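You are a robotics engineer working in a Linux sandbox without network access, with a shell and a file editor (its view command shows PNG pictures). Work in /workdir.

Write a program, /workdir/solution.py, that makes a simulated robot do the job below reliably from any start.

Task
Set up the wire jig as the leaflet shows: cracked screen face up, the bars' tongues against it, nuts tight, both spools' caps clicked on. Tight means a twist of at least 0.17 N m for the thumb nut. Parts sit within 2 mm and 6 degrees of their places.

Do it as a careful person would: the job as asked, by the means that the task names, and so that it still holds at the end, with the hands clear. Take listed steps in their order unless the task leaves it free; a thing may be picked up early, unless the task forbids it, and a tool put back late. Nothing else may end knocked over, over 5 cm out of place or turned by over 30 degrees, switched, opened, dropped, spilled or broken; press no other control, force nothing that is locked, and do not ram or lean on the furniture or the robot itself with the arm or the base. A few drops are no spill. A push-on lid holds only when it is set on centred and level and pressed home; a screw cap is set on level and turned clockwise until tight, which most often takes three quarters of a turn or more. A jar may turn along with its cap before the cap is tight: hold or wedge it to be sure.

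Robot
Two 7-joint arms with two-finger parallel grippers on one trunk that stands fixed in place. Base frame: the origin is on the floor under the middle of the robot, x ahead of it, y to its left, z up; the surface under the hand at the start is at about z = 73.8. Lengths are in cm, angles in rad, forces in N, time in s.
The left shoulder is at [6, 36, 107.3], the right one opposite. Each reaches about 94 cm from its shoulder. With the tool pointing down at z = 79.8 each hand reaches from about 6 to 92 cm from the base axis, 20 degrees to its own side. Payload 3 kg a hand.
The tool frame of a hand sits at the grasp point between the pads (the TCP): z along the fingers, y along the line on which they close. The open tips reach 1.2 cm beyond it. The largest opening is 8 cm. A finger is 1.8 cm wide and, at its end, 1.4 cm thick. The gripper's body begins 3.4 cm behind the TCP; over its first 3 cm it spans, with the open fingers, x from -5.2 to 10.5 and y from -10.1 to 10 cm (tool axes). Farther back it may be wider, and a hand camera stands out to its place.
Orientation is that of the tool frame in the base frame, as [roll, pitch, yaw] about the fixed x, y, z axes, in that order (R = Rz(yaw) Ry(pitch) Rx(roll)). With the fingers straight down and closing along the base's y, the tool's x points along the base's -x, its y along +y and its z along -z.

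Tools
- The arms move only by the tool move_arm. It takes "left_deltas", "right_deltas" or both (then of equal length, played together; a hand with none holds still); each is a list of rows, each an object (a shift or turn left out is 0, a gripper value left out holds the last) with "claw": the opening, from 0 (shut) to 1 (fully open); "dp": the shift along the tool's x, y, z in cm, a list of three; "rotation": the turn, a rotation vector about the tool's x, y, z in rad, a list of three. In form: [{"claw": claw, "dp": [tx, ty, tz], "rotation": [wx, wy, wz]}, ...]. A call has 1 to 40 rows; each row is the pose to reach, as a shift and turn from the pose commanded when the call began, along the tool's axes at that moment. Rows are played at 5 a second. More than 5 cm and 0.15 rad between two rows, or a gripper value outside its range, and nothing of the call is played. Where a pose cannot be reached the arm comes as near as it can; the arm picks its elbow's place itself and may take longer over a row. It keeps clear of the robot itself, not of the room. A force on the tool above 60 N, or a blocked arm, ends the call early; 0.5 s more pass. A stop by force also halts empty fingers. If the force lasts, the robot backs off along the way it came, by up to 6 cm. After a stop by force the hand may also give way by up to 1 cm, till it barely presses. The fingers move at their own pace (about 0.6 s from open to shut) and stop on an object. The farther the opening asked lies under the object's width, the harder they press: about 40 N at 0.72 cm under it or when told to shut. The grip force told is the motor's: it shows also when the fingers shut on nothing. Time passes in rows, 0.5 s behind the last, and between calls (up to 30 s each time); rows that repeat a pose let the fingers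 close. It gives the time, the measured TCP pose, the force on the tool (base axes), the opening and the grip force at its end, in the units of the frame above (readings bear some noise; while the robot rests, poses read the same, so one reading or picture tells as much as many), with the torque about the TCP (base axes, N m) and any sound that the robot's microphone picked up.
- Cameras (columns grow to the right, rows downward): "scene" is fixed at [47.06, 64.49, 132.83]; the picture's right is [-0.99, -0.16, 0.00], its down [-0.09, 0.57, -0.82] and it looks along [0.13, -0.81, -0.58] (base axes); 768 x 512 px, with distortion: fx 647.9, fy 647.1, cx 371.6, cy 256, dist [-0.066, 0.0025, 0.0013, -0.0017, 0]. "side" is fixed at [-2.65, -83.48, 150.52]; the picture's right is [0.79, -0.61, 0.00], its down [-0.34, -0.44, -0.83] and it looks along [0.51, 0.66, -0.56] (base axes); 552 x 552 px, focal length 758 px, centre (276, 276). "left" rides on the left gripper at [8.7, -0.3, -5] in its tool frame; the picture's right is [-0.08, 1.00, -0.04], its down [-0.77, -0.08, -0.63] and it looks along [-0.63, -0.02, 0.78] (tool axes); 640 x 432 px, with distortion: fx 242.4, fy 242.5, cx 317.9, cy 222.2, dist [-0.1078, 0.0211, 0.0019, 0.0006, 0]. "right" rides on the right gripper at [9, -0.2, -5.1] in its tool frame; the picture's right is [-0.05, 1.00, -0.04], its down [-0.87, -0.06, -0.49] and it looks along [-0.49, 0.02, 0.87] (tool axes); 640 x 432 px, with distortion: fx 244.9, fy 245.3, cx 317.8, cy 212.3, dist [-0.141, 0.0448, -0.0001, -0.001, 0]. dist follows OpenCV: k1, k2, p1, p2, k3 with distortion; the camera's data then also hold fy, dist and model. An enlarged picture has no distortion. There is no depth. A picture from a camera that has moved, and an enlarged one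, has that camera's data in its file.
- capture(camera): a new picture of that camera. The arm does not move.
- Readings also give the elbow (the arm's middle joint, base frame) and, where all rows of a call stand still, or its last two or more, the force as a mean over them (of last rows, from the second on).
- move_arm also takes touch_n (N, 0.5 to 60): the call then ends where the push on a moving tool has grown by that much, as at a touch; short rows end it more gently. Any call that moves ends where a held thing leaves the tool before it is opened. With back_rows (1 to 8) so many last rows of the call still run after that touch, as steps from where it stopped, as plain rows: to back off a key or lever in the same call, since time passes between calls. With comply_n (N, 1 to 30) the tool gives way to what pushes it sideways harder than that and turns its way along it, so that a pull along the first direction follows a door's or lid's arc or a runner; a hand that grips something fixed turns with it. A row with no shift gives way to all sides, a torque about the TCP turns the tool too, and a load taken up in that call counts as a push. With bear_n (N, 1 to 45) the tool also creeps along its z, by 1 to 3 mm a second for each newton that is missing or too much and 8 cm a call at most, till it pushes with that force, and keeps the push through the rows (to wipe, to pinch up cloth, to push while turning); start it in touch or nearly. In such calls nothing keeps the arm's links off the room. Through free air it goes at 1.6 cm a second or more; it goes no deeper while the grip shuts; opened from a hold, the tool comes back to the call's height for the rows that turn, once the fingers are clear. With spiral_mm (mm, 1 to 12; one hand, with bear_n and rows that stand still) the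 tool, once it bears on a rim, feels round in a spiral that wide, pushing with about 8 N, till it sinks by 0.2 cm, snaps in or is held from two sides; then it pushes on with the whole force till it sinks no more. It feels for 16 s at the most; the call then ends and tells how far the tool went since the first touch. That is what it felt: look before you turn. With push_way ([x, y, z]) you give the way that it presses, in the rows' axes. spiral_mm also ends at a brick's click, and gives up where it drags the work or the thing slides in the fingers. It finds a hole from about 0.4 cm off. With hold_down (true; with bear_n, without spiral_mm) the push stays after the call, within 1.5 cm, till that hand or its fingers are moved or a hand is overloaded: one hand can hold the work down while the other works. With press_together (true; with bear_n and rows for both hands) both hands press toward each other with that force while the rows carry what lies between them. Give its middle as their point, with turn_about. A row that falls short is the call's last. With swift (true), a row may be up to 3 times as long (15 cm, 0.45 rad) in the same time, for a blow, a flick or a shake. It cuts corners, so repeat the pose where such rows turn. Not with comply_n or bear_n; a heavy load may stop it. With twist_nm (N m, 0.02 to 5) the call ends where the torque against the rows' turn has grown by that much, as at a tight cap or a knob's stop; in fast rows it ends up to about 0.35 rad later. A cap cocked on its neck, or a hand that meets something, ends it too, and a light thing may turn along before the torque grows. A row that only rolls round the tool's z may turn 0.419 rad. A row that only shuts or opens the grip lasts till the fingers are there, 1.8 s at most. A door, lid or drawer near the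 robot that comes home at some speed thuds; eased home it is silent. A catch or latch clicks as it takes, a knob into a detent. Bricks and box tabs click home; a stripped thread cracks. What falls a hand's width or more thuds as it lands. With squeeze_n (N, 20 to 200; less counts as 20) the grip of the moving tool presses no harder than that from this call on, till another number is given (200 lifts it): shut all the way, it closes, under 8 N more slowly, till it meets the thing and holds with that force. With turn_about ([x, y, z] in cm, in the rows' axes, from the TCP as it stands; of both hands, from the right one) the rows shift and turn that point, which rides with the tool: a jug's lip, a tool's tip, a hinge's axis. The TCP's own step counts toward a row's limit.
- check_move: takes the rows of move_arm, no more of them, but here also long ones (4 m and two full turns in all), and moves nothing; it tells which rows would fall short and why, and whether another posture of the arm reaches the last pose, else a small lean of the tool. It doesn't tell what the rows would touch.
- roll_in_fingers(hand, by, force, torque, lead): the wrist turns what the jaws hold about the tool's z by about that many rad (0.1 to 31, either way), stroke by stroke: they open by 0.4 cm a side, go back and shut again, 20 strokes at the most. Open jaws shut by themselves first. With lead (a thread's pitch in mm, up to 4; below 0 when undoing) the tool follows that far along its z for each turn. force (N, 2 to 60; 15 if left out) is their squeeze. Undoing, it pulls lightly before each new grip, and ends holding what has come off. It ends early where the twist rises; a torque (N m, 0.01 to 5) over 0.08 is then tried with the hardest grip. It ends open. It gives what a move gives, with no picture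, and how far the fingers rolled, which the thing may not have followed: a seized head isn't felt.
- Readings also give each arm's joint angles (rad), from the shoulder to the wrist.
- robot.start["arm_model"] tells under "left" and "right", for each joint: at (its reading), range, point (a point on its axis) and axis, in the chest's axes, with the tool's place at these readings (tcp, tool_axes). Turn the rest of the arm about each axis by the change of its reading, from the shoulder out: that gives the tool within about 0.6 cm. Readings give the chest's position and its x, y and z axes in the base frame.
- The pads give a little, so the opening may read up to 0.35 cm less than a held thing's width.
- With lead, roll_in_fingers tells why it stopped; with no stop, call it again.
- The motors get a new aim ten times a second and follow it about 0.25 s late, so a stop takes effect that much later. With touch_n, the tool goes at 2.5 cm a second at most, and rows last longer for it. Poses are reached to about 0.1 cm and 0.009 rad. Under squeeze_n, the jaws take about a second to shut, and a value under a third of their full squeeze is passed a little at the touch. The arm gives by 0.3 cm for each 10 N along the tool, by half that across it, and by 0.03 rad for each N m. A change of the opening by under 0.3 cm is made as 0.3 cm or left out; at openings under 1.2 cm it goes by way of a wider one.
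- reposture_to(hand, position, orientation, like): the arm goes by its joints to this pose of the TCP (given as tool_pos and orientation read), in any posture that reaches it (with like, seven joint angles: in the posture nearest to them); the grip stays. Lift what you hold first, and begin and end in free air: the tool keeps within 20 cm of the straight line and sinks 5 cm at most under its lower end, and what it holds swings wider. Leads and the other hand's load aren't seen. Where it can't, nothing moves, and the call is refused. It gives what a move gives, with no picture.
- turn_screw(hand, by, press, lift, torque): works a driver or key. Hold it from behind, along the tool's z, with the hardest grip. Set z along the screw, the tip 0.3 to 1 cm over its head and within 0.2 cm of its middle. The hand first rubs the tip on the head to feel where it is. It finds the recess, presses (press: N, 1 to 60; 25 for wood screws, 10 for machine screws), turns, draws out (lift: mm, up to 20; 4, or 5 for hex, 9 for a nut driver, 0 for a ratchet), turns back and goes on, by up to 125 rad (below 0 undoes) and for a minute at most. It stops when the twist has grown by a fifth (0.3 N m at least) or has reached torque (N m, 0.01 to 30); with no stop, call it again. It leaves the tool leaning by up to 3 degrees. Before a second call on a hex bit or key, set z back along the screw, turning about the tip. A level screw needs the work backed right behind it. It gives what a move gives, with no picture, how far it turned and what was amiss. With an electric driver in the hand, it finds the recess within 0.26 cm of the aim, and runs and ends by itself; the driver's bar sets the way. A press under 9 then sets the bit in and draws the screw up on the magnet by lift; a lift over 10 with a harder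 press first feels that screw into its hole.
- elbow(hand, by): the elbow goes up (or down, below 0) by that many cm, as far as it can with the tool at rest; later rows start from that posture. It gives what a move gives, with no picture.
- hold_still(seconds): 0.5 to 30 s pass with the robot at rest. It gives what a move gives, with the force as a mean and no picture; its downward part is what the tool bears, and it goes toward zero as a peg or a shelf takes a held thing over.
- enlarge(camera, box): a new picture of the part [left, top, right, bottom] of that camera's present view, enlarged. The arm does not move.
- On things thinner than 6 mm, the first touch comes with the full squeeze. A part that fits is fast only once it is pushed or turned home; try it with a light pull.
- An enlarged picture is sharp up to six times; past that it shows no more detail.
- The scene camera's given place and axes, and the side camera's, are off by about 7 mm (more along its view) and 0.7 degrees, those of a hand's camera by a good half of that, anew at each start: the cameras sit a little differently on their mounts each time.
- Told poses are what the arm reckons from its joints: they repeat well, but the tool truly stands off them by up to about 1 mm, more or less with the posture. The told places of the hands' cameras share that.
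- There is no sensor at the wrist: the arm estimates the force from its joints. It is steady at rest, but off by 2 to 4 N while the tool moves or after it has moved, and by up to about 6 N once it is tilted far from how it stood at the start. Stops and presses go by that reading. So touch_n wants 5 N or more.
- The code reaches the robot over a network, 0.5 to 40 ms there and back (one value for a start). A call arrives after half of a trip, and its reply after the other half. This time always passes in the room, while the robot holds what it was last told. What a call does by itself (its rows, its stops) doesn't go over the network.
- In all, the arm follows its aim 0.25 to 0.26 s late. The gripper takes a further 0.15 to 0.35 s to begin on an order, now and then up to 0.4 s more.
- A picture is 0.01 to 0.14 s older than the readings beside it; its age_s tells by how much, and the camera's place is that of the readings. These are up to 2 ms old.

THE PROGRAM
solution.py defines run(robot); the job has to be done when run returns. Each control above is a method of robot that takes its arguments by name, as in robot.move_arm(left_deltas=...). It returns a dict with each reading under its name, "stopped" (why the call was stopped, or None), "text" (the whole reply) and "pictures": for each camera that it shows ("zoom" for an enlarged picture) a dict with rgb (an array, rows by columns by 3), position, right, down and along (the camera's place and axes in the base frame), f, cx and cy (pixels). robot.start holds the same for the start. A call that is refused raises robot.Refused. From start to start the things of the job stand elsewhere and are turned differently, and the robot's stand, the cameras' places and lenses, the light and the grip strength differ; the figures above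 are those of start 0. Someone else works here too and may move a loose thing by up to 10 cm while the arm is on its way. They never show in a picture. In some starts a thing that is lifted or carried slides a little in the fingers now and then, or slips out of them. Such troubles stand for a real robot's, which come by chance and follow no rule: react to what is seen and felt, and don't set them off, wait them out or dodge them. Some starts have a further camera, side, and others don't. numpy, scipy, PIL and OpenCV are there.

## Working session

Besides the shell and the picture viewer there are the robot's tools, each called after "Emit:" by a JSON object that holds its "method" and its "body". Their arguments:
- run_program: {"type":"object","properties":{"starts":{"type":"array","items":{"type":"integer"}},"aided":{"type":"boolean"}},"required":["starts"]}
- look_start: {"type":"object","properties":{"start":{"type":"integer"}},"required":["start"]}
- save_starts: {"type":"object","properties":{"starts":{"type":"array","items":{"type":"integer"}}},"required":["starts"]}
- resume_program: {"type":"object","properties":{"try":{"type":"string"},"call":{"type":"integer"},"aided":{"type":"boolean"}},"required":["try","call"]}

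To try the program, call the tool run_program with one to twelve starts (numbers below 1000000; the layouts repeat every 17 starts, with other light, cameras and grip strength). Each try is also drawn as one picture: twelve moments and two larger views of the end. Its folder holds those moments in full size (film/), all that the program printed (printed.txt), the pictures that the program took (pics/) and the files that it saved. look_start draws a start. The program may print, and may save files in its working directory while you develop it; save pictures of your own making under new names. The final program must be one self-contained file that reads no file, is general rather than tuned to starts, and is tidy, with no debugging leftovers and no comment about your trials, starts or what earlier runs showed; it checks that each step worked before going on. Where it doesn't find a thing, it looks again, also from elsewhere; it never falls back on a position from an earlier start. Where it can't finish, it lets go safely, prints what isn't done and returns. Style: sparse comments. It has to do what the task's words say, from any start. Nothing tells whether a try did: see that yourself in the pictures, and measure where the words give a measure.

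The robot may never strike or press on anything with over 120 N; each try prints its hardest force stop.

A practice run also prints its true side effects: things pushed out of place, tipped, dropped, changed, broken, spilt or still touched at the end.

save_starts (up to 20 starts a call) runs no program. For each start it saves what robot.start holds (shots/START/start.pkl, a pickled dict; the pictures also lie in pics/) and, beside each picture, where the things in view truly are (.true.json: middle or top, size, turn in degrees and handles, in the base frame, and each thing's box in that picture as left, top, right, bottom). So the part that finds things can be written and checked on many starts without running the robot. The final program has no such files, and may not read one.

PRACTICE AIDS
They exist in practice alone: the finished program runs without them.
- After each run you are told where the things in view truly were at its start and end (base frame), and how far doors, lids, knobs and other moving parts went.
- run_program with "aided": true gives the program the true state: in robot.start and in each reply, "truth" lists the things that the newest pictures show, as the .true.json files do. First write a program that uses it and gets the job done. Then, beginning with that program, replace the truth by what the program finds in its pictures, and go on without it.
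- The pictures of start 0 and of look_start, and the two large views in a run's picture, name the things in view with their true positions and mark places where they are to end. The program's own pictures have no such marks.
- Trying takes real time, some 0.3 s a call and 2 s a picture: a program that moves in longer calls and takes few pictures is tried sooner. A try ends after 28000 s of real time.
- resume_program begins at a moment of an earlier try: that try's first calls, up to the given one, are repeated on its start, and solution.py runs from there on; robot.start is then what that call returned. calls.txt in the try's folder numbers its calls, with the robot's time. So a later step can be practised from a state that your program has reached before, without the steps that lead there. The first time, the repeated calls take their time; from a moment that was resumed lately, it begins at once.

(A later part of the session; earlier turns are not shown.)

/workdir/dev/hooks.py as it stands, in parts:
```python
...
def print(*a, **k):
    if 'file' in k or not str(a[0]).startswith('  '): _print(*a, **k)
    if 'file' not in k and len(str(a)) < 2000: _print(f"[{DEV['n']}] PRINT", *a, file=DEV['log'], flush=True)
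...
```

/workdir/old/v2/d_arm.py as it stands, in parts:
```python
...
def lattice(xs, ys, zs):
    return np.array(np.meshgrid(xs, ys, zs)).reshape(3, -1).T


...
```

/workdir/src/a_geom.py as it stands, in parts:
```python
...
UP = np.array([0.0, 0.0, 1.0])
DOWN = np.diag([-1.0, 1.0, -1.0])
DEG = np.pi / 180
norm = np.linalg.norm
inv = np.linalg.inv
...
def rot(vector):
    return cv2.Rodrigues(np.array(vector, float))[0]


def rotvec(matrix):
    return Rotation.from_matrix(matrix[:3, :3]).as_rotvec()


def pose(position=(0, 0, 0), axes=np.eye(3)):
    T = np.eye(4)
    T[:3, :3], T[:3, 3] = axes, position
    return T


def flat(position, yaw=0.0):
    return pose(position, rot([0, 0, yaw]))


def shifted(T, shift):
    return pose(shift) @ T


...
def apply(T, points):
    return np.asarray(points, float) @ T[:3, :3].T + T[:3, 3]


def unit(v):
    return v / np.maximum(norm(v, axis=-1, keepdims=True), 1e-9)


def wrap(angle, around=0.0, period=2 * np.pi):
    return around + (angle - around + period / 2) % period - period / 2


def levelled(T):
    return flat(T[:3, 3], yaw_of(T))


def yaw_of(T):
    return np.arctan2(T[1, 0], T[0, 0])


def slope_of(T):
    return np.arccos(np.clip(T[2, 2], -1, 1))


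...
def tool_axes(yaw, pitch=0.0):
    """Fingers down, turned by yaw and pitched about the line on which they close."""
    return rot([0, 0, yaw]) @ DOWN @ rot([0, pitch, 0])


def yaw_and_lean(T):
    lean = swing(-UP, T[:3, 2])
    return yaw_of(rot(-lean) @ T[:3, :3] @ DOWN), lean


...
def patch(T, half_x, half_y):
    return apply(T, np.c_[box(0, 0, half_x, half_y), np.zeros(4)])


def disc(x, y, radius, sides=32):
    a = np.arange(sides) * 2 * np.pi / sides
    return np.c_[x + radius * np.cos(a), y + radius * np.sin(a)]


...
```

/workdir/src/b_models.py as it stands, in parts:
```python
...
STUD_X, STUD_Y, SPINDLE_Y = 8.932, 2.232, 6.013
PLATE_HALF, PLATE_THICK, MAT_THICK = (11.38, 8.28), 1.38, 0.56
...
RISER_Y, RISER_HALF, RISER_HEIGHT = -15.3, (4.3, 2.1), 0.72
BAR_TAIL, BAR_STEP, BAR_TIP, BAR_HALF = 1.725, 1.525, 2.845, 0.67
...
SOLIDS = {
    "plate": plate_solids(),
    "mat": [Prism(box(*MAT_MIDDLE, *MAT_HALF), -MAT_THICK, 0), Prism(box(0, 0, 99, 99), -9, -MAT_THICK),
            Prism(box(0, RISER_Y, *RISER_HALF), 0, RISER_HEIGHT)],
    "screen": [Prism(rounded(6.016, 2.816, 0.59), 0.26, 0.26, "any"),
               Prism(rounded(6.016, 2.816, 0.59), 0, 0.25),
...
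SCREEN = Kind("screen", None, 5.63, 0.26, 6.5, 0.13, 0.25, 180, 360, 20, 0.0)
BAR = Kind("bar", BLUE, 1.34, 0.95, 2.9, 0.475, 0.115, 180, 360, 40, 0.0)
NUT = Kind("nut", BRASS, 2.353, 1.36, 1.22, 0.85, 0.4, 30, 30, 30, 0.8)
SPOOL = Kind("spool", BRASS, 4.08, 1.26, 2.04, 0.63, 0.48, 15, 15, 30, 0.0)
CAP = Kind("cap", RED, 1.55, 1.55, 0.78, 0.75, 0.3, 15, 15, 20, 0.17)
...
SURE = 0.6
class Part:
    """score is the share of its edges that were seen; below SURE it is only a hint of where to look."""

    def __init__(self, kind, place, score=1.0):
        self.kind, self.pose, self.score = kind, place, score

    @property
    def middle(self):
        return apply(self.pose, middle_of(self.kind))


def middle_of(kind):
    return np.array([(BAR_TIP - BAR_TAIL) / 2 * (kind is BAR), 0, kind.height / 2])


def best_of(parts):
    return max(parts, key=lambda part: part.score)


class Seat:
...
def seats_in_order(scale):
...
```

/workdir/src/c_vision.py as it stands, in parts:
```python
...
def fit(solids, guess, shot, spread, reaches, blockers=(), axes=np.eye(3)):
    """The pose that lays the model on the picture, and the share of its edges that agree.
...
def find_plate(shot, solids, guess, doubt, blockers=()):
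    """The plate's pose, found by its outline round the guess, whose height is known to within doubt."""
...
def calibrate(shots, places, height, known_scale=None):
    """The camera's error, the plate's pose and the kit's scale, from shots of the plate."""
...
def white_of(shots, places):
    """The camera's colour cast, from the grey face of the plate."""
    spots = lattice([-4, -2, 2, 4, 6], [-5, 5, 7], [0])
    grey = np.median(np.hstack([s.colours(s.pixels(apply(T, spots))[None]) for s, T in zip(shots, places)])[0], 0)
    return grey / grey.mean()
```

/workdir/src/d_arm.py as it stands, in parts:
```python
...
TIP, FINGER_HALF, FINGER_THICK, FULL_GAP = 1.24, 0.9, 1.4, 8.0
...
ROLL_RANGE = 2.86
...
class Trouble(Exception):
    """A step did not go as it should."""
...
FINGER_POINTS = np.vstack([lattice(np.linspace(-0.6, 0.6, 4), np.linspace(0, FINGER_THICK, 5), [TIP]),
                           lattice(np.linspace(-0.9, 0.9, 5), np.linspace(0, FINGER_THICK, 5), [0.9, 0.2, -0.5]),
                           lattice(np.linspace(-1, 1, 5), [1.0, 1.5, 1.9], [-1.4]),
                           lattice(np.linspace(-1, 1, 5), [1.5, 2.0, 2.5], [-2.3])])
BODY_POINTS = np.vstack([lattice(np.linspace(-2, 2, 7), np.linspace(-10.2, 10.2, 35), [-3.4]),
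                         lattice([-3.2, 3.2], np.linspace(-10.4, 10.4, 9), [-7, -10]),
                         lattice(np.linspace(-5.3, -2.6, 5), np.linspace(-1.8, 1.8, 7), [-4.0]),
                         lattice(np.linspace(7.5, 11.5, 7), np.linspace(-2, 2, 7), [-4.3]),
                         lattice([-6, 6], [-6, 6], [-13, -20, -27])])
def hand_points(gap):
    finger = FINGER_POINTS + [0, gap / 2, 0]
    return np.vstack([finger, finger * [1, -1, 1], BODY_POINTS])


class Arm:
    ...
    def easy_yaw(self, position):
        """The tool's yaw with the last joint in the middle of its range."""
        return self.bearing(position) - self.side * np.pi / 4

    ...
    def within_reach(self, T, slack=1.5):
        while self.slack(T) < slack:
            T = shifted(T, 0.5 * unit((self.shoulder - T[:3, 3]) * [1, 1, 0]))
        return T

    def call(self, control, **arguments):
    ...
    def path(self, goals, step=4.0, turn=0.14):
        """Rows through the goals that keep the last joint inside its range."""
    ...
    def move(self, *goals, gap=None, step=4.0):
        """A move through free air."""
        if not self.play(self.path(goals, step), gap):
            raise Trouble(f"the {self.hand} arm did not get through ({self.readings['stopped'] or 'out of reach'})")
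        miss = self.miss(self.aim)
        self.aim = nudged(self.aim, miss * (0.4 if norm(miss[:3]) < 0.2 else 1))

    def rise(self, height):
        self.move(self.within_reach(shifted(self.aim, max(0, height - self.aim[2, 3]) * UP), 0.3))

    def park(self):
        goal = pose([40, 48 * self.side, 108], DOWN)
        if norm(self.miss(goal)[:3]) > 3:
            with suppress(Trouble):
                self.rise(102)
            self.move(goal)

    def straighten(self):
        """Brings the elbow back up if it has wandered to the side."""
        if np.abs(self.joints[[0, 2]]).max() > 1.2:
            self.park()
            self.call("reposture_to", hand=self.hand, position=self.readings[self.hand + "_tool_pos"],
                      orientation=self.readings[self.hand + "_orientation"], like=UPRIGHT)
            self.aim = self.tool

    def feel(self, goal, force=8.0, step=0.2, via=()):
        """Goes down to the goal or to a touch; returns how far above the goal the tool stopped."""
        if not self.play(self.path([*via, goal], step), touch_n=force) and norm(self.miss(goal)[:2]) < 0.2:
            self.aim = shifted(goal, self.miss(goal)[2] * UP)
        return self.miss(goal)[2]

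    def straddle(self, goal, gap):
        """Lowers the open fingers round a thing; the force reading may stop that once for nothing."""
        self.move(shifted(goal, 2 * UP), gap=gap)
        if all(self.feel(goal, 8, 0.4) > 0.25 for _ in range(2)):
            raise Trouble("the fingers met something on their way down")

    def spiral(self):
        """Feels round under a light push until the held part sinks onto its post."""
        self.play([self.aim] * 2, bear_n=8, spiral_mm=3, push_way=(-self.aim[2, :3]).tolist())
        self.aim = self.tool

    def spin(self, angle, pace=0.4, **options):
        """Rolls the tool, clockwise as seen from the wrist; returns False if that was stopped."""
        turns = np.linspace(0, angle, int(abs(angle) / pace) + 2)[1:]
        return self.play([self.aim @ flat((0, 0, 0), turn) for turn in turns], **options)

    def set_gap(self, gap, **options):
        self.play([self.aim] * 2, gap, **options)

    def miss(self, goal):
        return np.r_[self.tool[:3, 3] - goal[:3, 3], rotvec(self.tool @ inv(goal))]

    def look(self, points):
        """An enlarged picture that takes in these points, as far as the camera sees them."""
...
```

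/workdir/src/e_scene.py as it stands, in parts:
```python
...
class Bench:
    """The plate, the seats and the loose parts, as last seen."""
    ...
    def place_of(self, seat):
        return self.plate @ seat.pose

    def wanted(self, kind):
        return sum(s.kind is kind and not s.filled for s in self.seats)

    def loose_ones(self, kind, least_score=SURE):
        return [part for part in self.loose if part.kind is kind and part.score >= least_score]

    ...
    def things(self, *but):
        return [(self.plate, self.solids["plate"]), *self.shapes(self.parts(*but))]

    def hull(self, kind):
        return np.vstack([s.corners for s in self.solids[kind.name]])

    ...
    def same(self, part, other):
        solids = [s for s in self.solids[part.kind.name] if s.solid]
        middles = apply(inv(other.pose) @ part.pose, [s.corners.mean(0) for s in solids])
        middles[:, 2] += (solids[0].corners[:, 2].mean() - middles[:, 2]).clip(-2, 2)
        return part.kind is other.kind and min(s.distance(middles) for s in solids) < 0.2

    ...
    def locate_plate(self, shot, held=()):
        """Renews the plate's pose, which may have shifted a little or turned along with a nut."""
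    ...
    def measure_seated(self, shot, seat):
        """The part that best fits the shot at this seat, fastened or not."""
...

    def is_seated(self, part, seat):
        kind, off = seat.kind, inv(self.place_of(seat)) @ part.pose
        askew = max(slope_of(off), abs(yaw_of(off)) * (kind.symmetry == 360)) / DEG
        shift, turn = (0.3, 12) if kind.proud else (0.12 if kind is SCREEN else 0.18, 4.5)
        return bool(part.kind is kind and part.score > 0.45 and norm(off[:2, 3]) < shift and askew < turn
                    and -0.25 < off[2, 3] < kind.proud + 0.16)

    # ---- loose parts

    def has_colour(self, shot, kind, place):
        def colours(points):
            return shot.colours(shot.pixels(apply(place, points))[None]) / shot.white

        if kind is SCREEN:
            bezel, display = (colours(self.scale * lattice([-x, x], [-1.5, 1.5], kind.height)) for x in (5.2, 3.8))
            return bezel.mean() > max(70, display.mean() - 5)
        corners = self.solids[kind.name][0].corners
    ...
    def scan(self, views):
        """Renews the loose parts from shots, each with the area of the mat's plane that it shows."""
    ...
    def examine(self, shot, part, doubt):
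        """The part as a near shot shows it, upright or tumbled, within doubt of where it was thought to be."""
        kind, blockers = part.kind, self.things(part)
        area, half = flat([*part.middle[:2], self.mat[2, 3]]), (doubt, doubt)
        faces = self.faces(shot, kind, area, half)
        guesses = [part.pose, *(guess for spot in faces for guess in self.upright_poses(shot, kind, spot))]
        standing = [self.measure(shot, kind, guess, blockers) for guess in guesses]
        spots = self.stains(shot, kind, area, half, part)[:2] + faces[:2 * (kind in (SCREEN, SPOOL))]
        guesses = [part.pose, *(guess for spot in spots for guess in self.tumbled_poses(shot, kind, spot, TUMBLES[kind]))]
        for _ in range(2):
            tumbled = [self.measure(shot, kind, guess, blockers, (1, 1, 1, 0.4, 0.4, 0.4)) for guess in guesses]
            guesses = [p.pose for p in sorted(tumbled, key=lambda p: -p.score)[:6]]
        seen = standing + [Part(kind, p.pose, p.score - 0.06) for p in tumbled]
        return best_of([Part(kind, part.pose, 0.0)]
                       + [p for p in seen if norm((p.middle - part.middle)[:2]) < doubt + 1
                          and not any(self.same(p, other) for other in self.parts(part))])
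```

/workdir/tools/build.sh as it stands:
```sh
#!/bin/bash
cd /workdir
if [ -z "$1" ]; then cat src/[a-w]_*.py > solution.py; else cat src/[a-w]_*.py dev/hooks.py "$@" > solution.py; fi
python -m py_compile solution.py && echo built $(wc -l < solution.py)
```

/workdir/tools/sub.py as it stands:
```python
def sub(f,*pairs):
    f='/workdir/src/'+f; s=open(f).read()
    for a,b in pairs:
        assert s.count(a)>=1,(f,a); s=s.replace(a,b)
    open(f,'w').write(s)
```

```bash
cd /workdir && cat > src/f_plan.py <<'E'


# ---------------------------------------------------------------- choosing grips and ways

PITCHES = np.array([0, 8, -8, 16, -16, 24, -24, -28, 32, 40, 44]) * DEG
FINGER_ROOM = 0.9
STUFF_HEIGHT = 4.8
TUMBLED = 35 * DEG

# pose: the tool in the part's frame; play: by how much the fingers may close farther as the part turns to them.
Grip = namedtuple("Grip", "pose width play cost")
Plan = namedtuple("Plan", "cost arm part grip target")
NO_PLAN = Plan(np.inf, None, None, None, None)


def cheapest(plans):
    return min(plans, key=lambda plan: plan.cost, default=NO_PLAN)


def holds(kind, slope):
    """Rows of (yaw, skew, x, height, bite, width, cost) for the ways to take hold of a part."""
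    rows = [(yaw, 0, x, kind.waist, kind.bite, kind.width, 2 * (x != 0)) for yaw in range(0, 360, kind.flats)
            for x in {BAR: (0, 0.9, -1.0), SCREEN: (0, 3.1, -3.1)}.get(kind, [0])]
    if kind is not BAR:
        return rows
    askew = [(yaw, skew, x, 0.5, 0.3, kind.width, 4) for yaw, skew, x in lattice([0, 180], [-22, 22], [-0.7, 1.6])]
    ends = [(yaw, 0, middle_of(BAR)[0], 0.25, 0.15 if slope < TUMBLED else 0.35, BAR_TIP + BAR_TAIL, 2)
            for yaw in (90, 270)]
    return ends if slope > np.pi - TUMBLED else rows + askew + ends


def grips(part, scale):
    kind, slope = part.kind, slope_of(part.pose)
    up = UP if slope < TUMBLED else part.pose[2, :3]
    for yaw, skew, x, height, bite, width, cost in holds(kind, slope):
        across = rot([0, 0, yaw * DEG])[:, 1]
        if abs(across @ up) > 0.45:
            continue
        along = unit(np.cross(across, up))
        frame = pose(scale * np.array([x, 0, height]), np.c_[along, across, np.cross(along, across)])
        play = 2.2 * FINGER_HALF * abs(np.tan(skew * DEG))
        for pitch in PITCHES[:5 if kind is SCREEN else None]:
            axes = tool_axes(skew * DEG, pitch)
            position = [*(-0.8 * axes[:2, 2]), -bite - (FINGER_POINTS @ axes[2]).min()]
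            yield Grip(frame @ pose(position, axes), width * scale + play, play, cost)


class Planner:
    def __init__(self, bench, arms):
        self.bench, self.arms = bench, arms
        self.failed = []

    def room(self, points):
        """The distance to the leaflet behind the mat and to what may stand beside it."""
        x, y, z = apply(inv(self.bench.mat), points).T
        return min((15.5 + 0.6 * z - y).min(), np.maximum(38 - np.abs(x), z - 25).min())

    def clearance(self, points, but):
        distances, points = [1.0], points[points[:, 2] < self.bench.level + 5]
        for place, solids in [(self.bench.mat, self.bench.solids["mat"]), *self.bench.things(but)]:
            local = apply(inv(place), points)
            distances += [s.distance(local) for s in solids if s.solid and len(local)]
        return min(distances)

    def cost(self, arm, tool, width, but):
        slack, roll, lean = arm.slack(tool), abs(arm.roll(tool)), 180 - slope_of(tool) / DEG
        if slack < 0.5 or roll > ROLL_RANGE - 0.15 or lean > 47:
            return np.inf
        points = apply(tool, hand_points(width + FINGER_ROOM))
        clearance = min(self.clearance(points[:-len(BODY_POINTS)], but),
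                        self.clearance(points[-len(BODY_POINTS):], but) - 0.4)
        if clearance < -0.25:
            return np.inf
        failures = sum(a is arm and norm(T - tool) < 0.8 for a, T in self.failed)
        return (2 * max(0, 2.5 - slack) + 0.1 * roll ** 2 + lean / 16 + 2 * max(0, 1 - self.room(points))
                + 3 * max(0, 0.5 - clearance) + 60 * max(0, 0.08 - clearance) + 4 * failures)

    # ---- with an empty hand

    def handiest(self, tools, width, but):
        return cheapest(Plan(self.cost(arm, tool, width, but) + norm(arm.miss(tool)) / 20, arm, None, None, tool)
                        for tool in tools for arm in self.arms)

    def to_view(self, part):
        return self.handiest([pose(part.middle + 10 * UP, tool_axes(yaw * DEG)) @ pose([back, 0, 0])
                              for yaw in range(0, 360, 30) for back in (2, 7)], FULL_GAP, part)

    def to_touch(self, seat):
        """The arm and the pose at which its shut fingertips would be just above the seated part."""
        kind, tools = seat.kind, []
        top = apply(self.bench.place_of(seat), (max(kind.height + kind.proud, seat.lead_in) + 0.5) * UP)
        for yaw in range(0, 360, 15):
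            for pitch in PITCHES[:1 if kind is NUT else -1]:
                axes = tool_axes(yaw * DEG, pitch)
                tips = FINGER_POINTS * [1, 0, 1] @ axes.T
                tools.append(pose(top - tips[tips[:, 2] < tips[:, 2].min() + 0.02].mean(0), axes))
        plan = self.handiest(tools, 0, seat)
        if plan.cost == np.inf:
            raise Trouble(f"the seat of the {seat.label} is out of reach")
        return plan

    # ---- with a part

    def carry(self, part, targets):
        """The best way to take the part in one go; targets(grip) offers (pose, price) pairs for it."""
        plans, known = [], {}
        for grip in grips(part, self.bench.scale):
            for arm in self.arms:
                taking = grip.cost + self.cost(arm, part.pose @ grip.pose, grip.width, part)
                for target, price in targets(grip) if taking < cheapest(plans).cost else ():
                    tool = target @ grip.pose
                    key = (arm.hand, *tool.round(1).flat)
                    if key not in known:
                        known[key] = self.cost(arm, tool, grip.width, part)
                    plans = [cheapest([*plans, Plan(taking + known[key] + price, arm, part, grip, target)])]
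        return cheapest(plans)

    def to_seat(self, part, seat):
        place = self.bench.place_of(seat)
        targets = [(place @ flat((0, 0, 0), turn * DEG), 0) for turn in range(0, 360, part.kind.symmetry)]
        return self.carry(part, lambda grip: [] if grip.play or slope_of(part.pose) > TUMBLED else targets)

    def free_spot(self, part):
        """A clear place on the mat, handy for both arms."""
        bench = self.bench
        if part.kind is SCREEN:
            return apply(bench.mat, bench.scale * np.array([0, RISER_Y, RISER_HEIGHT]))
        spots = apply(bench.mat, bench.scale * lattice(np.arange(-24, 25, 1.5), np.arange(-18, -7, 1.5), [0]))
        spots = sorted(spots, key=lambda p: -min(arm.slack(pose(p, DOWN)) for arm in self.arms))
        for margin in (2.5, 1.5, 0.5):
            rings = np.vstack([disc(0, 0, r) for r in np.linspace(0.3, part.kind.radius + margin, 6)])
            for spot in spots:
                if self.clearance(spot + np.c_[rings, np.full(len(rings), 0.45)], part) > 0.2:
                    return spot
        raise Trouble("there is no free spot on the mat")

    def releases(self, kind, grip, spot):
        """Poses in which the gripped part can be let go on the spot, each priced by its remaining slope."""
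        upright = np.arctan2(grip[2, 0], -grip[2, 2])
        lowest = np.vstack([self.bench.hull(kind), apply(grip, FINGER_POINTS + [0, 0, 0.1])])
        for pitch in {np.clip(upright, least * DEG, most * DEG) for least, most in ((-28, 44), (-22, 36), (-16, 28))}:
            for yaw in range(0, 360, 30):
                axes = tool_axes(yaw * DEG, pitch) @ grip[:3, :3].T
                target = pose(spot - [*axes[:2] @ middle_of(kind), (lowest @ axes[2]).min()], axes)
                yield target, slope_of(target) / DEG / 2

    def by_way_of_mat(self, part, seat):
        """The best way to lay the part down, or tip it toward upright, so that it can be taken to its seat."""
        spot, lying, onward = self.free_spot(part), part.pose, []
        for yaw in range(0, part.kind.symmetry, 30):
            part.pose = flat(spot, yaw * DEG)
            onward.append(self.to_seat(part, seat).cost)
        part.pose = lying
        return self.carry(part, lambda grip: [(T, price + onward[round(yaw_of(T) / DEG / 30) % len(onward)])
                                              for T, price in self.releases(part.kind, grip.pose, spot)])

    def to_put_away(self, arm, held):
        grip = inv(held.pose)
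        return min(self.releases(held.kind, grip, self.free_spot(held)),
                   key=lambda release: release[1] + self.cost(arm, release[0] @ grip, arm.gap, held))[0]

    def way(self, arm, goal):
        """The lowest clear way to the goal: up, across and down."""
        floor = self.bench.mat[2, 3] + STUFF_HEIGHT
        hand = np.vstack([hand_points(arm.gap), [0, 0, TIP + 0.5]])
        needed = min(0.5, *(self.room(apply(T, hand)) for T in (arm.aim, goal)))
        for level in floor + np.arange(2.5, 25, 1.5):
            corners = [shifted(T, max(0, level - T[2, 3]) * UP) for T in (arm.aim, goal)]
            rows = arm.path(corners)[len(arm.path(corners[:1])):]
            points = np.vstack([apply(T, hand) for T in rows])
            if points[:, 2].min() > floor + 0.7 and self.room(points) >= needed:
                break
        return [arm.within_reach(T, 0.3) for T in corners] + [goal]
E
cat > src/g_job.py <<'E'


# ---------------------------------------------------------------- the job

TABLE_HEIGHT = 74.0
VIEWS = ((135, 0, 24), (45, -20, 38), (45, 5, 15), (-45, -20, 20), (-135, 10, 26))
MAX_DRAW = 4.0
STROKE, NUT_SQUEEZE, NUT_STOP, NUT_TIGHT = 270 * DEG, 50, 0.28, 0.22
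CAP_FORCE = 48


class Job:
    def __init__(self, robot):
        readings = dict(robot.start)
        self.arms = [Arm(robot, readings, hand) for hand in ("left", "right")]
        self.viewpoints = cycle([(0, 0), (4, 5), (-4, -4), (-3, 11)])
        self.arm, self.bench, self.planner, self.held = self.arms[0], None, None, None

    # ---- getting about

    def use(self, arm):
        for other in self.arms:
            if other is not arm:
                other.park()
        self.arm = arm

    def travel(self, arm, goal, gap=None):
        self.use(arm)
        arm.move(*self.planner.way(arm, goal), gap=gap)

    def hover(self, seat):
        plan = self.planner.to_touch(seat)
        self.travel(plan.arm, shifted(plan.target, 2 * UP), seat.kind.width + 2)
        return plan.arm

    # ---- finding the plate

    def seek_plate(self, arm, height):
        for x, y in ((58, 5), (58, 22), (58, -10), (48, 10), (66, 14)):
            arm.move(arm.within_reach(pose([x, arm.side * y, 108], tool_axes(0, 0.25))), gap=FULL_GAP)
            area = flat([x + 12, arm.side * y, height], -np.pi / 2)
            plate = find_plate(arm.look(patch(area, 35, 25)), SOLIDS["plate"], area, 1.2)
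            if plate is not None:
                return flat([*plate[:2, 3], height], yaw_of(plate))
        raise Trouble("the jig plate is not to be seen")

    def sight_plate(self, arm):
        """Shots of the plate from several sides, its pose in each, and its height by touch."""
        self.use(arm)
        plate = self.seek_plate(arm, TABLE_HEIGHT + MAT_THICK + PLATE_THICK)
        middle, shots, places = plate[:3, 3], [], []
        for roll, pitch, distance in VIEWS:
            axes = tool_axes(arm.easy_yaw(middle) + arm.side * roll * DEG, pitch * DEG)
            view = pose(middle - axes @ (distance * unit(np.array([-0.35, 0, 1])) + arm.mount[:3, 3]), axes)
            above = pose([*view[:2, 3], max(view[2, 3], arm.aim[2, 3])], axes)
            arm.play(arm.path([arm.within_reach(T) for T in (above, view)]), FULL_GAP)
            shot = arm.look(patch(plate, 12.5, 9))
            place = find_plate(shot, SOLIDS["plate"], plate, 1.2)
            if place is not None:
                shots.append(shot)
                places.append(place)
        if len(shots) < 3:
            raise Trouble("the jig plate was seen too seldom")
        plate = calibrate(shots, places, middle[2])[1]
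        spot = arm.within_reach(pose(apply(plate, [-5 * arm.side, -6, 0]), tool_axes(yaw_of(plate) + np.pi / 2)), 0.5)
        arm.move(shifted(spot, 9 * UP), shifted(spot, 3.5 * UP), gap=0)
        if arm.feel(shifted(spot, -1.5 * UP), 6) < 0.2:
            raise Trouble("the jig plate was not felt")
        height = arm.tool[2, 3] - TIP
        arm.move(shifted(spot, 9 * UP))
        return shots, places, height

    def get_bearings(self):
        """Calibrates both hand cameras on the plate."""
        sightings = [persist(lambda: self.sight_plate(arm), lambda: arm.rise(100), 3) for arm in self.arms]
        scale, plates = np.mean([calibrate(*sighting)[2] for sighting in sightings]), []
        for arm, (shots, places, height) in zip(self.arms, sightings):
            arm.camera_error, plate, _ = calibrate(shots, places, height, scale)
            arm.white = white_of(shots, places)
            plates.append(plate)
            arm.offset = (plates[0] - plate)[:3, 3].clip(-0.25, 0.25)
            arm.aim = shifted(arm.aim, arm.offset)
        self.bench = Bench(plates[0], scale)
        self.planner = Planner(self.bench, self.arms)

    def overlook(self, arm, x, y):
        axes = tool_axes(yaw_of(self.bench.mat) + np.pi / 2, 0.26)
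        view = pose(apply(self.bench.mat, [x, y, 36]) - axes @ arm.mount[:3, 3], axes)
        self.travel(arm, arm.within_reach(view), FULL_GAP)

    def refind_plate(self):
        bench = self.bench
        for x, y in ((0, -12), (-8, -20), (8, -6)):
            self.overlook(self.arm, x, y)
            shot = self.arm.look(patch(bench.plate, 23, 19))
            plate = find_plate(shot, bench.solids["plate"], bench.plate, 0.1, bench.things(*bench.loose)[1:])
            if plate is not None:
                bench.plate = levelled(plate)
            with suppress(Trouble):
                return bench.locate_plate(self.arm.look(patch(bench.plate, 13, 10)))
        raise Trouble("the jig plate is not to be seen")

    # ---- finding the parts

    def survey(self):
        """Finds the loose parts; each survey looks from somewhat other places than the last."""
        bench, views = self.bench, []
        dx, dy = next(self.viewpoints)
        first, second = sorted(self.arms, key=lambda arm: arm is not self.arm)
        for arm, x in ((first, -22 * first.side), (first, 0), (second, -22 * second.side)):
            self.overlook(arm, x + dx, dy - 16)
            for y in (-15, 3):
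                area = bench.mat @ pose([x, y, 0])
                views.append((arm.look(patch(area, 17, 12)), area, (16, 11)))
        bench.scan(views)
        for part in [part for part in bench.loose if part.score < SURE]:
            if len(bench.loose_ones(part.kind)) < bench.wanted(part.kind):
                self.inspect(part)

    def inspect(self, part):
        """Looks for a doubtful part from nearer by, and forgets it if it is not there."""
        plan = self.planner.to_view(part)
        if plan.cost < 12:
            self.travel(plan.arm, plan.target, FULL_GAP)
        if plan.cost >= 12 or not self.view_part(part, 4):
            self.bench.loose.remove(part)

    def view_part(self, part, doubt):
        seen = self.bench.examine(self.arm.look(self.bench.corners(part.kind, part.pose, doubt)), part, doubt)
        part.pose, part.score = seen.pose, seen.score
        return seen.score >= SURE

    def view_seat(self, seat):
        """Renews the plate's pose, and that of the held part in the hand, from one picture."""
        bench, held, in_view = self.bench, self.held, []
        points = bench.corners(seat.kind, bench.place_of(seat), max(1, 4 - seat.kind.radius))
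        if held:
            points = np.vstack([points, bench.corners(held.kind, self.arm.tool @ held.pose, 0.8)])
        shot = self.arm.look(points)
        if held:
            in_view = [bench.measure_held(shot, held)]
            held.pose = inv(shot.tool) @ in_view[0].pose
        bench.locate_plate(shot, in_view)
        return shot

    def sits(self, seat, proud):
        """Looks whether the seat's part is in place; one that is askew there counts as loose again."""
        bench = self.bench
        part = bench.measure_seated(self.view_seat(seat), seat)
        seat.filled = bench.is_seated(part, seat)
        seat.done &= seat.filled
        if seat.filled or part.score >= SURE:
            bench.loose = [p for p in bench.loose if not bench.same(p, part)] + [part] * (not seat.filled)
        return seat.filled and (part.pose - bench.place_of(seat))[2, 3] < proud + 0.16

    def look_over(self):
        """Checks the seat in hand and the parts that nothing holds in place."""
        bench = self.bench
        for seat in [s for s in bench.seats if s.done and not bench.is_held_down(s)] + bench.to_do()[:1]:
            self.hover(seat)
            self.sits(seat, seat.kind.proud)

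    # ---- handling

    def approach(self, plan):
        """Goes over the part and tells whether it lies as the plan expects."""
        part, expected = plan.part, plan.part.pose
        self.travel(plan.arm, shifted(expected @ plan.grip.pose, 3.5 * UP), plan.grip.width + 3)
        if not self.view_part(part, 1.8):
            self.inspect(part)
            return False
        return norm((part.pose - expected)[:3, 3]) < 0.4 and norm(rotvec(inv(expected) @ part.pose)) < 0.15

    def pick(self, plan):
        arm, part, grip = plan.arm, plan.part, plan.grip
        goal = part.pose @ grip.pose
        self.planner.failed.append((arm, goal))
        arm.straddle(goal, grip.width + FINGER_ROOM)
        arm.set_gap(0, squeeze_n=part.kind.squeeze)
        if not -0.45 - grip.play < arm.gap - grip.width < 0.25:
            raise Trouble(f"the {part.kind.name} is not between the fingers")
        self.planner.failed.pop()
        self.held = Part(part.kind, inv(arm.tool) @ part.pose)
        self.held.pose[1, 3] = inv(grip.pose)[1, 3]
        self.bench.loose.remove(part)

    def let_go(self):
        self.arm.set_gap(self.arm.gap + FINGER_ROOM)
        self.held = None
        self.arm.rise(self.arm.aim[2, 3] + 3.5)

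    def lay_down(self, target):
        arm, goal = self.arm, target @ inv(self.held.pose)
        self.travel(arm, shifted(goal, 2 * UP))
        arm.feel(shifted(goal, -0.2 * UP), 6, 0.3)
        part = Part(self.held.kind, target)
        self.let_go()
        self.bench.loose.append(part)
        if slope_of(target) > 10 * DEG:
            self.inspect(part)
        return part

    def fetch(self, seat):
        """Picks up a part for the seat, first setting it upright or in a handier place if need be."""
        bench, planner, laid = self.bench, self.planner, None
        for _ in range(10):
            parts = bench.loose_ones(seat.kind)
            parts = [part for part in parts if part is laid or part.middle[2] > bench.level] or parts
            if not parts:
                raise Trouble(f"no loose {seat.kind.name} is to be seen")
            direct = cheapest(planner.to_seat(part, seat) for part in parts)
            detour = cheapest(planner.by_way_of_mat(part, seat) for part in parts if direct.cost > 4)
            plan = direct if direct.cost < detour.cost + 2 else detour
            if plan.cost == np.inf:
                break
            if self.approach(plan):
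                self.pick(plan)
                if plan is direct:
                    return plan.target
                laid = self.lay_down(plan.target)
            elif plan.part not in bench.loose:
                raise Trouble(f"the {seat.kind.name} is no longer where it lay")
        raise Trouble(f"no {seat.kind.name} can be gripped")

    def insert(self, seat, target):
        """Lines the held part up over its seat, lowers it until it rests there and lets go."""
        arm, bench, kind = self.arm, self.bench, seat.kind
        in_plate = inv(bench.plate) @ target

        def tool_at(height, back=0.0):
            return bench.plate @ in_plate @ pose([-back, 0, height]) @ inv(self.held.pose)

        def height():
            return arm.miss(tool_at(0))[2]

        self.travel(arm, tool_at(seat.lead_in + 1))
        self.view_seat(seat)
        for back in np.array([0.1, 0.15, 0.2]) * (kind is BAR):
            arm.move(tool_at(seat.lead_in + 0.4), step=1.5)
            self.view_seat(seat)
            arm.move(tool_at(seat.lead_in + 0.2))
            if kind is not SCREEN and arm.feel(tool_at(seat.lead_in - 0.6), 6) > 0.25:
                arm.spiral()
            if kind.proud + 0.1 < height() < seat.lead_in - 0.3 or kind is SCREEN:
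                arm.feel(tool_at(0.75 * kind.proud - 0.3, back), 8, via=[tool_at(height() - 0.1, back)])
            if height() < min(kind.proud + 0.4, 1.0):
                if kind in (SCREEN, BAR):
                    self.bed_in(bench.plate @ in_plate, tool_at(0), 0.1 * (kind is BAR))
                seat.filled = True
                return self.let_go()
        raise Trouble(f"the {kind.name} does not go down onto its seat")

    def bed_in(self, place, tool, inward):
        """Shakes the part down between its guides and slides it inward."""
        steps = [(0, aside, -0.25) for aside in (0.1, 0.1, -0.1, -0.1, 0)] + [(inward, 0, -0.1)]
        self.arm.play([shifted(tool, place[:3, :3] @ step) for step in steps])

    def draw_plate_near(self):
        """Slides the plate a little by its near spindle if a stud is at the limit of reach."""
        bench = self.bench
        studs = [pose(bench.place_of(seat)[:3, 3] + 1.6 * UP, DOWN) for seat in bench.seats if seat.kind is BAR]
        slack = min(max(arm.slack(stud) for arm in self.arms) for stud in studs)
        distance = min(3 - slack, MAX_DRAW + (inv(bench.mat) @ bench.plate)[1, 3])
        if slack > 1.5 or distance < 0.5:
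            return
        grip = bench.plate @ pose([0, -SPINDLE_Y * bench.scale, 0.8 + TIP], tool_axes(np.pi / 2))
        arm = max(self.arms, key=lambda arm: arm.slack(grip))
        self.travel(arm, shifted(grip, 3 * UP), 2.5)
        arm.straddle(grip, 2.5)
        arm.set_gap(0, squeeze_n=40)
        arm.play(arm.path([shifted(grip, -distance * bench.plate[:3, 1])], 0.3))
        self.let_go()
        self.refind_plate()

    # ---- fastening

    def tighten(self, seat):
        """Runs the nut down in long strokes until it twice holds against a firm twist."""
        bench, arm = self.bench, self.hover(seat)
        nut = bench.measure_seated(self.view_seat(seat), seat).pose
        facet, opening = NUT.flats * DEG, bench.scale * NUT.width + 0.55
        yaw = wrap(yaw_of(nut), yaw_and_lean(arm.aim)[0], facet)
        lifted = np.r_[nut[:2, 3], bench.place_of(seat)[2, 3] + 0.6 + TIP]
        # Bearing down on the nut keeps the plate from turning along.
        pressed = lifted - 0.3 * UP

        def grip_at(wrist):
            arm.spin(lifted, -facet * round((wrist - arm.wrist) / facet))
            arm.set_gap(0, squeeze_n=NUT_SQUEEZE)

        def twist_held():
            grip_at(max(0, arm.wrist))
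            arm.spin(pressed, facet / 2, pace=0.07)
            loaded = arm.mean_twist()
            arm.set_gap(opening)
            return loaded - arm.mean_twist()

        arm.straddle(pose(lifted, tool_axes(yaw)), opening)
        for _ in range(24):
            grip_at(STROKE / 2)
            free = arm.spin(pressed, STROKE, twist_nm=NUT_STOP)
            arm.set_gap(opening)
            if not free and twist_held() > NUT_TIGHT and twist_held() > NUT_TIGHT:
                return arm.rise(lifted[2] + 3.5)
        raise Trouble("the nut does not get tight")

    def press_home(self, seat):
        """Presses the cap down with shut fingers, giving way sideways, until it clicks."""
        if self.clicked():
            return
        plan = self.planner.to_touch(seat)
        arm = plan.arm
        self.travel(arm, shifted(plan.target, UP), 0)
        arm.set_gap(0)
        rest = arm.force
        arm.feel(shifted(plan.target, -UP), 6)
        for _ in range(20):
            push = arm.force - rest
            if self.clicked() or push[2] > CAP_FORCE or not arm.play([shifted(arm.aim, [*(0.01 * push[:2]), -0.25])]):
                break
        arm.move(shifted(plan.target, 2 * UP), step=1)
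        arm.set_gap(CAP.width + 2)
        if not self.clicked():
            raise Trouble("the cap did not click")

    def clicked(self):
        return any(word in arm.sounds for arm in self.arms for word in ("snap", "click"))

    # ---- the steps

    def fit_part(self, seat):
        kind = seat.kind
        for arm in self.arms:
            arm.straighten()
        if not seat.filled:
            if kind in (BAR, NUT):
                self.draw_plate_near()
            target = self.fetch(seat)
            for arm in self.arms:
                arm.sounds = ""
            self.insert(seat, target)
            if not self.sits(seat, kind.proud):
                raise Trouble(f"the {kind.name} does not sit right")
        if kind.proud:
            (self.tighten if kind is NUT else self.press_home)(seat)
            if not self.sits(seat, 0):
                raise Trouble(f"the {kind.name} is not fully down")
        seat.done = True

    def advance(self):
        for seat in self.bench.to_do()[:1]:
            self.fit_part(seat)
        if not self.bench.to_do():
            self.look_over()

    def free_hand(self):
        """Gets the working hand clear, laying down what it still holds."""
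        arm = self.arm
        arm.call("hold_still", seconds=1)
        if not (self.held and arm.grips_something):
            return self.let_go()
        arm.rise(self.bench.mat[2, 3] + STUFF_HEIGHT + 3)
        self.lay_down(self.planner.to_put_away(arm, self.held))

    def take_stock(self):
        self.free_hand()
        self.arm.straighten()
        self.refind_plate()
        self.survey()
        self.look_over()

    def work(self):
        self.get_bearings()
        persist(self.survey, self.free_hand, 3)
        for _ in range(2 * len(self.bench.seats)):
            if self.bench.to_do():
                persist(self.advance, self.take_stock, 10)

    def withdraw(self):
        with suppress(Trouble):
            if self.arm.grips_something:
                self.free_hand()
        for arm in self.arms:
            with suppress(Trouble):
                arm.park()

    def undone(self):
        return [seat.label for seat in (self.bench.to_do() if self.bench else seats_in_order(1))]


def persist(step, recover, attempts):
    for attempt in range(attempts):
        try:
            if attempt:
                recover()
            return step()
        except Trouble as trouble:
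            print(f"Trouble: {trouble}")
    raise Trouble("no attempts are left")


def run(robot):
    job = Job(robot)
    with suppress(Trouble):
        job.work()
    job.withdraw()
    print("Not done: " + ", ".join(job.undone()) if job.undone() else "The wire jig is set up.")
E
cat > tmp/p.py <<'E'
exec(open('/workdir/tools/sub.py').read())
sub('d_arm.py',
('''    @property
    def twist(self):
        return self.readings[self.hand + "_torque"][2]

''',''),
('''    def spin(self, angle, pace=0.4, **options):
        """Rolls the tool, clockwise as seen from the wrist; returns False if that was stopped."""
        turns = np.linspace(0, angle, int(abs(angle) / pace) + 2)[1:]
        return self.play([self.aim @ flat((0, 0, 0), turn) for turn in turns], **options)
''','''    def spin(self, position, angle, pace=0.4, **options):
        """Rolls the tool there, clockwise as seen from the wrist; returns False if that was stopped."""
        start, turns = pose(position, self.aim[:3, :3]), np.linspace(0, angle, int(abs(angle) / pace) + 2)
        return self.play([start @ flat((0, 0, 0), turn) for turn in turns], **options)

    def mean_twist(self):
        return np.mean([self.call("hold_still", seconds=0.5)[self.hand + "_torque"][2] for _ in range(3)])
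'''))
sub('e_scene.py',
('''    def wanted(self, kind):''','''    def to_do(self):
        return [seat for seat in self.seats if not seat.done]

    def is_held_down(self, seat):
        return any(s.kind.proud and s.filled and np.allclose(s.pose[:2, 3], seat.pose[:2, 3]) for s in self.seats)

    def wanted(self, kind):'''),
('''    # ---- loose parts
''','''    def measure_held(self, shot, held):
        """The part in the hand, which may have slid or swung between the fingers."""
        solids, place, axes = self.solids[held.kind.name], shot.tool @ held.pose, shot.tool[:3, :3]
        reaches = (0.4, 0.2, 0.1, 0.05, 0.05)
        parts = [Part(held.kind, *fit(solids, place, shot, (0.3, 0.1, 0.05, 0.02, 0.05, 0.03), reaches, (), axes))]
        for slide in lattice([-0.4, 0, 0.4], 0, [0, 0.4]) if parts[0].score < 0.85 else ():
            guess = shifted(place, axes @ slide)
            T, score = fit(solids, guess, shot, (0.4, 0.1, 0.4, 0.04, 0.3, 0.04), (0.4, *reaches), (), axes)
            parts.append(Part(held.kind, T, score - 0.05))
        if best_of(parts).score < 0.5:
            raise Trouble(f"the {held.kind.name} is not seen in the hand")
        return best_of(parts)

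    # ---- loose parts
'''),
('''        return best_of([Part(kind, part.pose, 0.0)]
                       + [p for p in seen if norm((p.middle - part.middle)[:2]) < doubt + 1
                          and not any(self.same(p, other) for other in self.parts(part))])''',
'''        seen = [p for p in seen if p.score >= SURE and norm((p.middle - part.middle)[:2]) < doubt + 1
                and not any(self.same(p, other) for other in self.parts(part))]
        return best_of(seen).turned_toward(part.pose) if seen else Part(kind, part.pose, 0.0)'''))
sub('b_models.py',
('''        return apply(self.pose, middle_of(self.kind))
''','''        return apply(self.pose, middle_of(self.kind))

    def turned_toward(self, place):
        """The same part, in the one of its poses that look alike which is nearest to the given one."""
        T = self.pose
        if self.kind is SPOOL and T[2, 2] < 0:
            T = T @ pose(SPOOL.height * UP, DOWN)
        T = T if slope_of(T) > 5 * DEG else levelled(T)
        options = [T @ flat((0, 0, 0), turn * DEG) for turn in range(0, 360, self.kind.symmetry)]
        return Part(self.kind, min(options, key=lambda option: norm(option - place)), self.score)
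'''))
E
python tmp/p.py; tools/build.sh; sed -n 1,60p runs/023_start15/dev.txt | grep -v "^\[[0-9]*\] [a-z_]*/" | cut -c1-170 | head -50
```

```text
built 1550
[254] still 0.5 0.06 [ 4.  -0.9 -1.1]
[255] still 0.5 0.05 [ 4.  -1.  -1.1]
[256] still 0.5 0.06 [ 4.2 -1.  -1. ]
[257] still 0.5 0.07 [ 4.2 -1.  -1.1]
[258] still 0.5 0.06 [ 4.1 -0.9 -1.1]
[259] still 3 0.07 [ 4.  -1.  -1.2]
[260] still 3 0.06 [ 4.  -1.  -1.1]
[261] still 3 0.07 [ 4.  -1.  -1.1]
[261] clock: 426.6
left_tool_pos: [75.05, 22.57, 78.5]
left_orientation: [-3.142, -0.005, -1.939]
left_ft_force: [4.0, -1.0, -1.1]
left_mean force: [4.04, -0.96, -1.13]
left_torque: [0.12, 0.61, 0.07]
left_finger_gap: 2.3
left_gripper_force: 48.1
left_joint angles: [0.389, 0.88, -0.237, 1.524, 0.269, 0.77, 1.243]
left_elbow: [34.02, 26.6, 121.31]
right_tool_pos: [40.2, -47.97, 108.07]
right_orientation: [3.14, -0.005, 3.14]
right_ft_force: [-2.9, -0.7, 2.5]
right_mean force: [-2.89, -0.72, 2.52]
right_torque: [0.08, -0.3, 0.07]
right_finger_gap: 3.14
right_gripper_force: 0.1
right_joint angles: [-0.625, -0.607, 0.262, 2.608, 0.162, 1.136, -0.476]
right_elbow: [-2.1, -27.61, 137.8]
chest position: [0.0, -0.01, 107.29]
chest axes: [[1.0, 0.0, 0.0], [0.0, 1.0, 0.0], [0.0, 0.0, 1.0]]
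[266] REP a cmd 1.2 miss -0.002 [0.2, -0.01, -0.03, -0.05] 2.3 [('cracked s', []), ('thumb nut', []), ('thumb nut', []), ('thumb nut', []), ('thumb nut', [])]
[271] REP 0 cmd 1.26 miss -0.001 [0.22, -0.13, -0.19, 0.0] 2.3 [('cracked s', []), ('thumb nut', []), ('thumb nut', []), ('thumb nut', []), ('thumb nut', [])]
[276] REP 1 cmd 1.32 miss -0.005 [0.11, -0.03, 0.01, -0.27] 2.29 [('cracked s', []), ('thumb nut', []), ('thumb nut', []), ('thumb nut', []), ('thumb nut', [])]
[281] REP 2 cmd 1.38 miss -0.006 [0.1, -0.27, -0.1, 0.1] 2.27 [('cracked s', []), ('thumb nut', []), ('thumb nut', []), ('thumb nut', []), ('thumb nut', [])]
[286] REP 3 cmd 1.44 miss -0.006 [0.22, 0.23, 0.01, -0.08] 2.24 [('cracked s', []), ('thumb nut', []), ('thumb nut', []), ('thumb nut', []), ('thumb nut', [])]
[291] REP 4 cmd 1.5 miss -0.007 [0.01, -0.23, -0.14, 0.01] 2.21 [('cracked s', []), ('thumb nut', []), ('thumb nut', []), ('thumb nut', []), ('thumb nut', [])]
[296] REP 5 cmd 1.56 miss -0.006 [0.04, -0.13, 0.06, -0.23] 2.16 [('cracked s', []), ('thumb nut', []), ('thumb nut', []), ('thumb nut', []), ('thumb nut', [])]
[301] REP 6 cmd 1.62 miss 0.002 [0.31, 0.13, 0.04, 0.03] 2.14 [('cracked s', []), ('thumb nut', []), ('thumb nut', []), ('thumb nut', []), ('thumb nut', [])]
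[306] REP 7 cmd 1.68 miss 0.0 [0.28, 0.12, 0.02, -0.1] 2.14 [('cracked s', []), ('thumb nut', []), ('thumb nut', []), ('thumb nut', []), ('thumb nut', [])]
[311] REP 8 cmd 1.74 miss 0.004 [0.19, 0.11, -0.13, -0.1] 2.14 [('cracked s', []), ('thumb nut', []), ('thumb nut', []), ('thumb nut', []), ('thumb nut', [])]
[316] REP 9 cmd 1.8 miss 0.004 [0.3, 0.23, 0.15, 0.11] 2.16 [('cracked s', []), ('thumb nut', []), ('thumb nut', []), ('thumb nut', []), ('thumb nut', [])]
[321] REP 10 cmd 1.86 miss 0.001 [0.52, 0.41, 0.31, 0.27] 2.16 [('cracked s', []), ('thumb nut', []), ('thumb nut', []), ('thumb nut', []), ('thumb nut', [])]
[326] REP 11 cmd 1.92 miss 0.003 [0.37, 0.19, 0.23, 0.09] 2.16 [('cracked s', []), ('thumb nut', []), ('thumb nut', []), ('thumb nut', []), ('thumb nut', [])]
[331] REP 12 cmd 1.98 miss 0.007 [0.03, 0.12, 0.2, 0.0] 2.16 [('cracked s', []), ('thumb nut', []), ('thumb nut', []), ('thumb nut', []), ('thumb nut', [])]
[336] REP 13 cmd 2.04 miss -0.001 [0.24, 0.06, -0.01, 0.15] 2.16 [('cracked s', []), ('thumb nut', []), ('thumb nut', []), ('thumb nut', []), ('thumb nut', [])]
```

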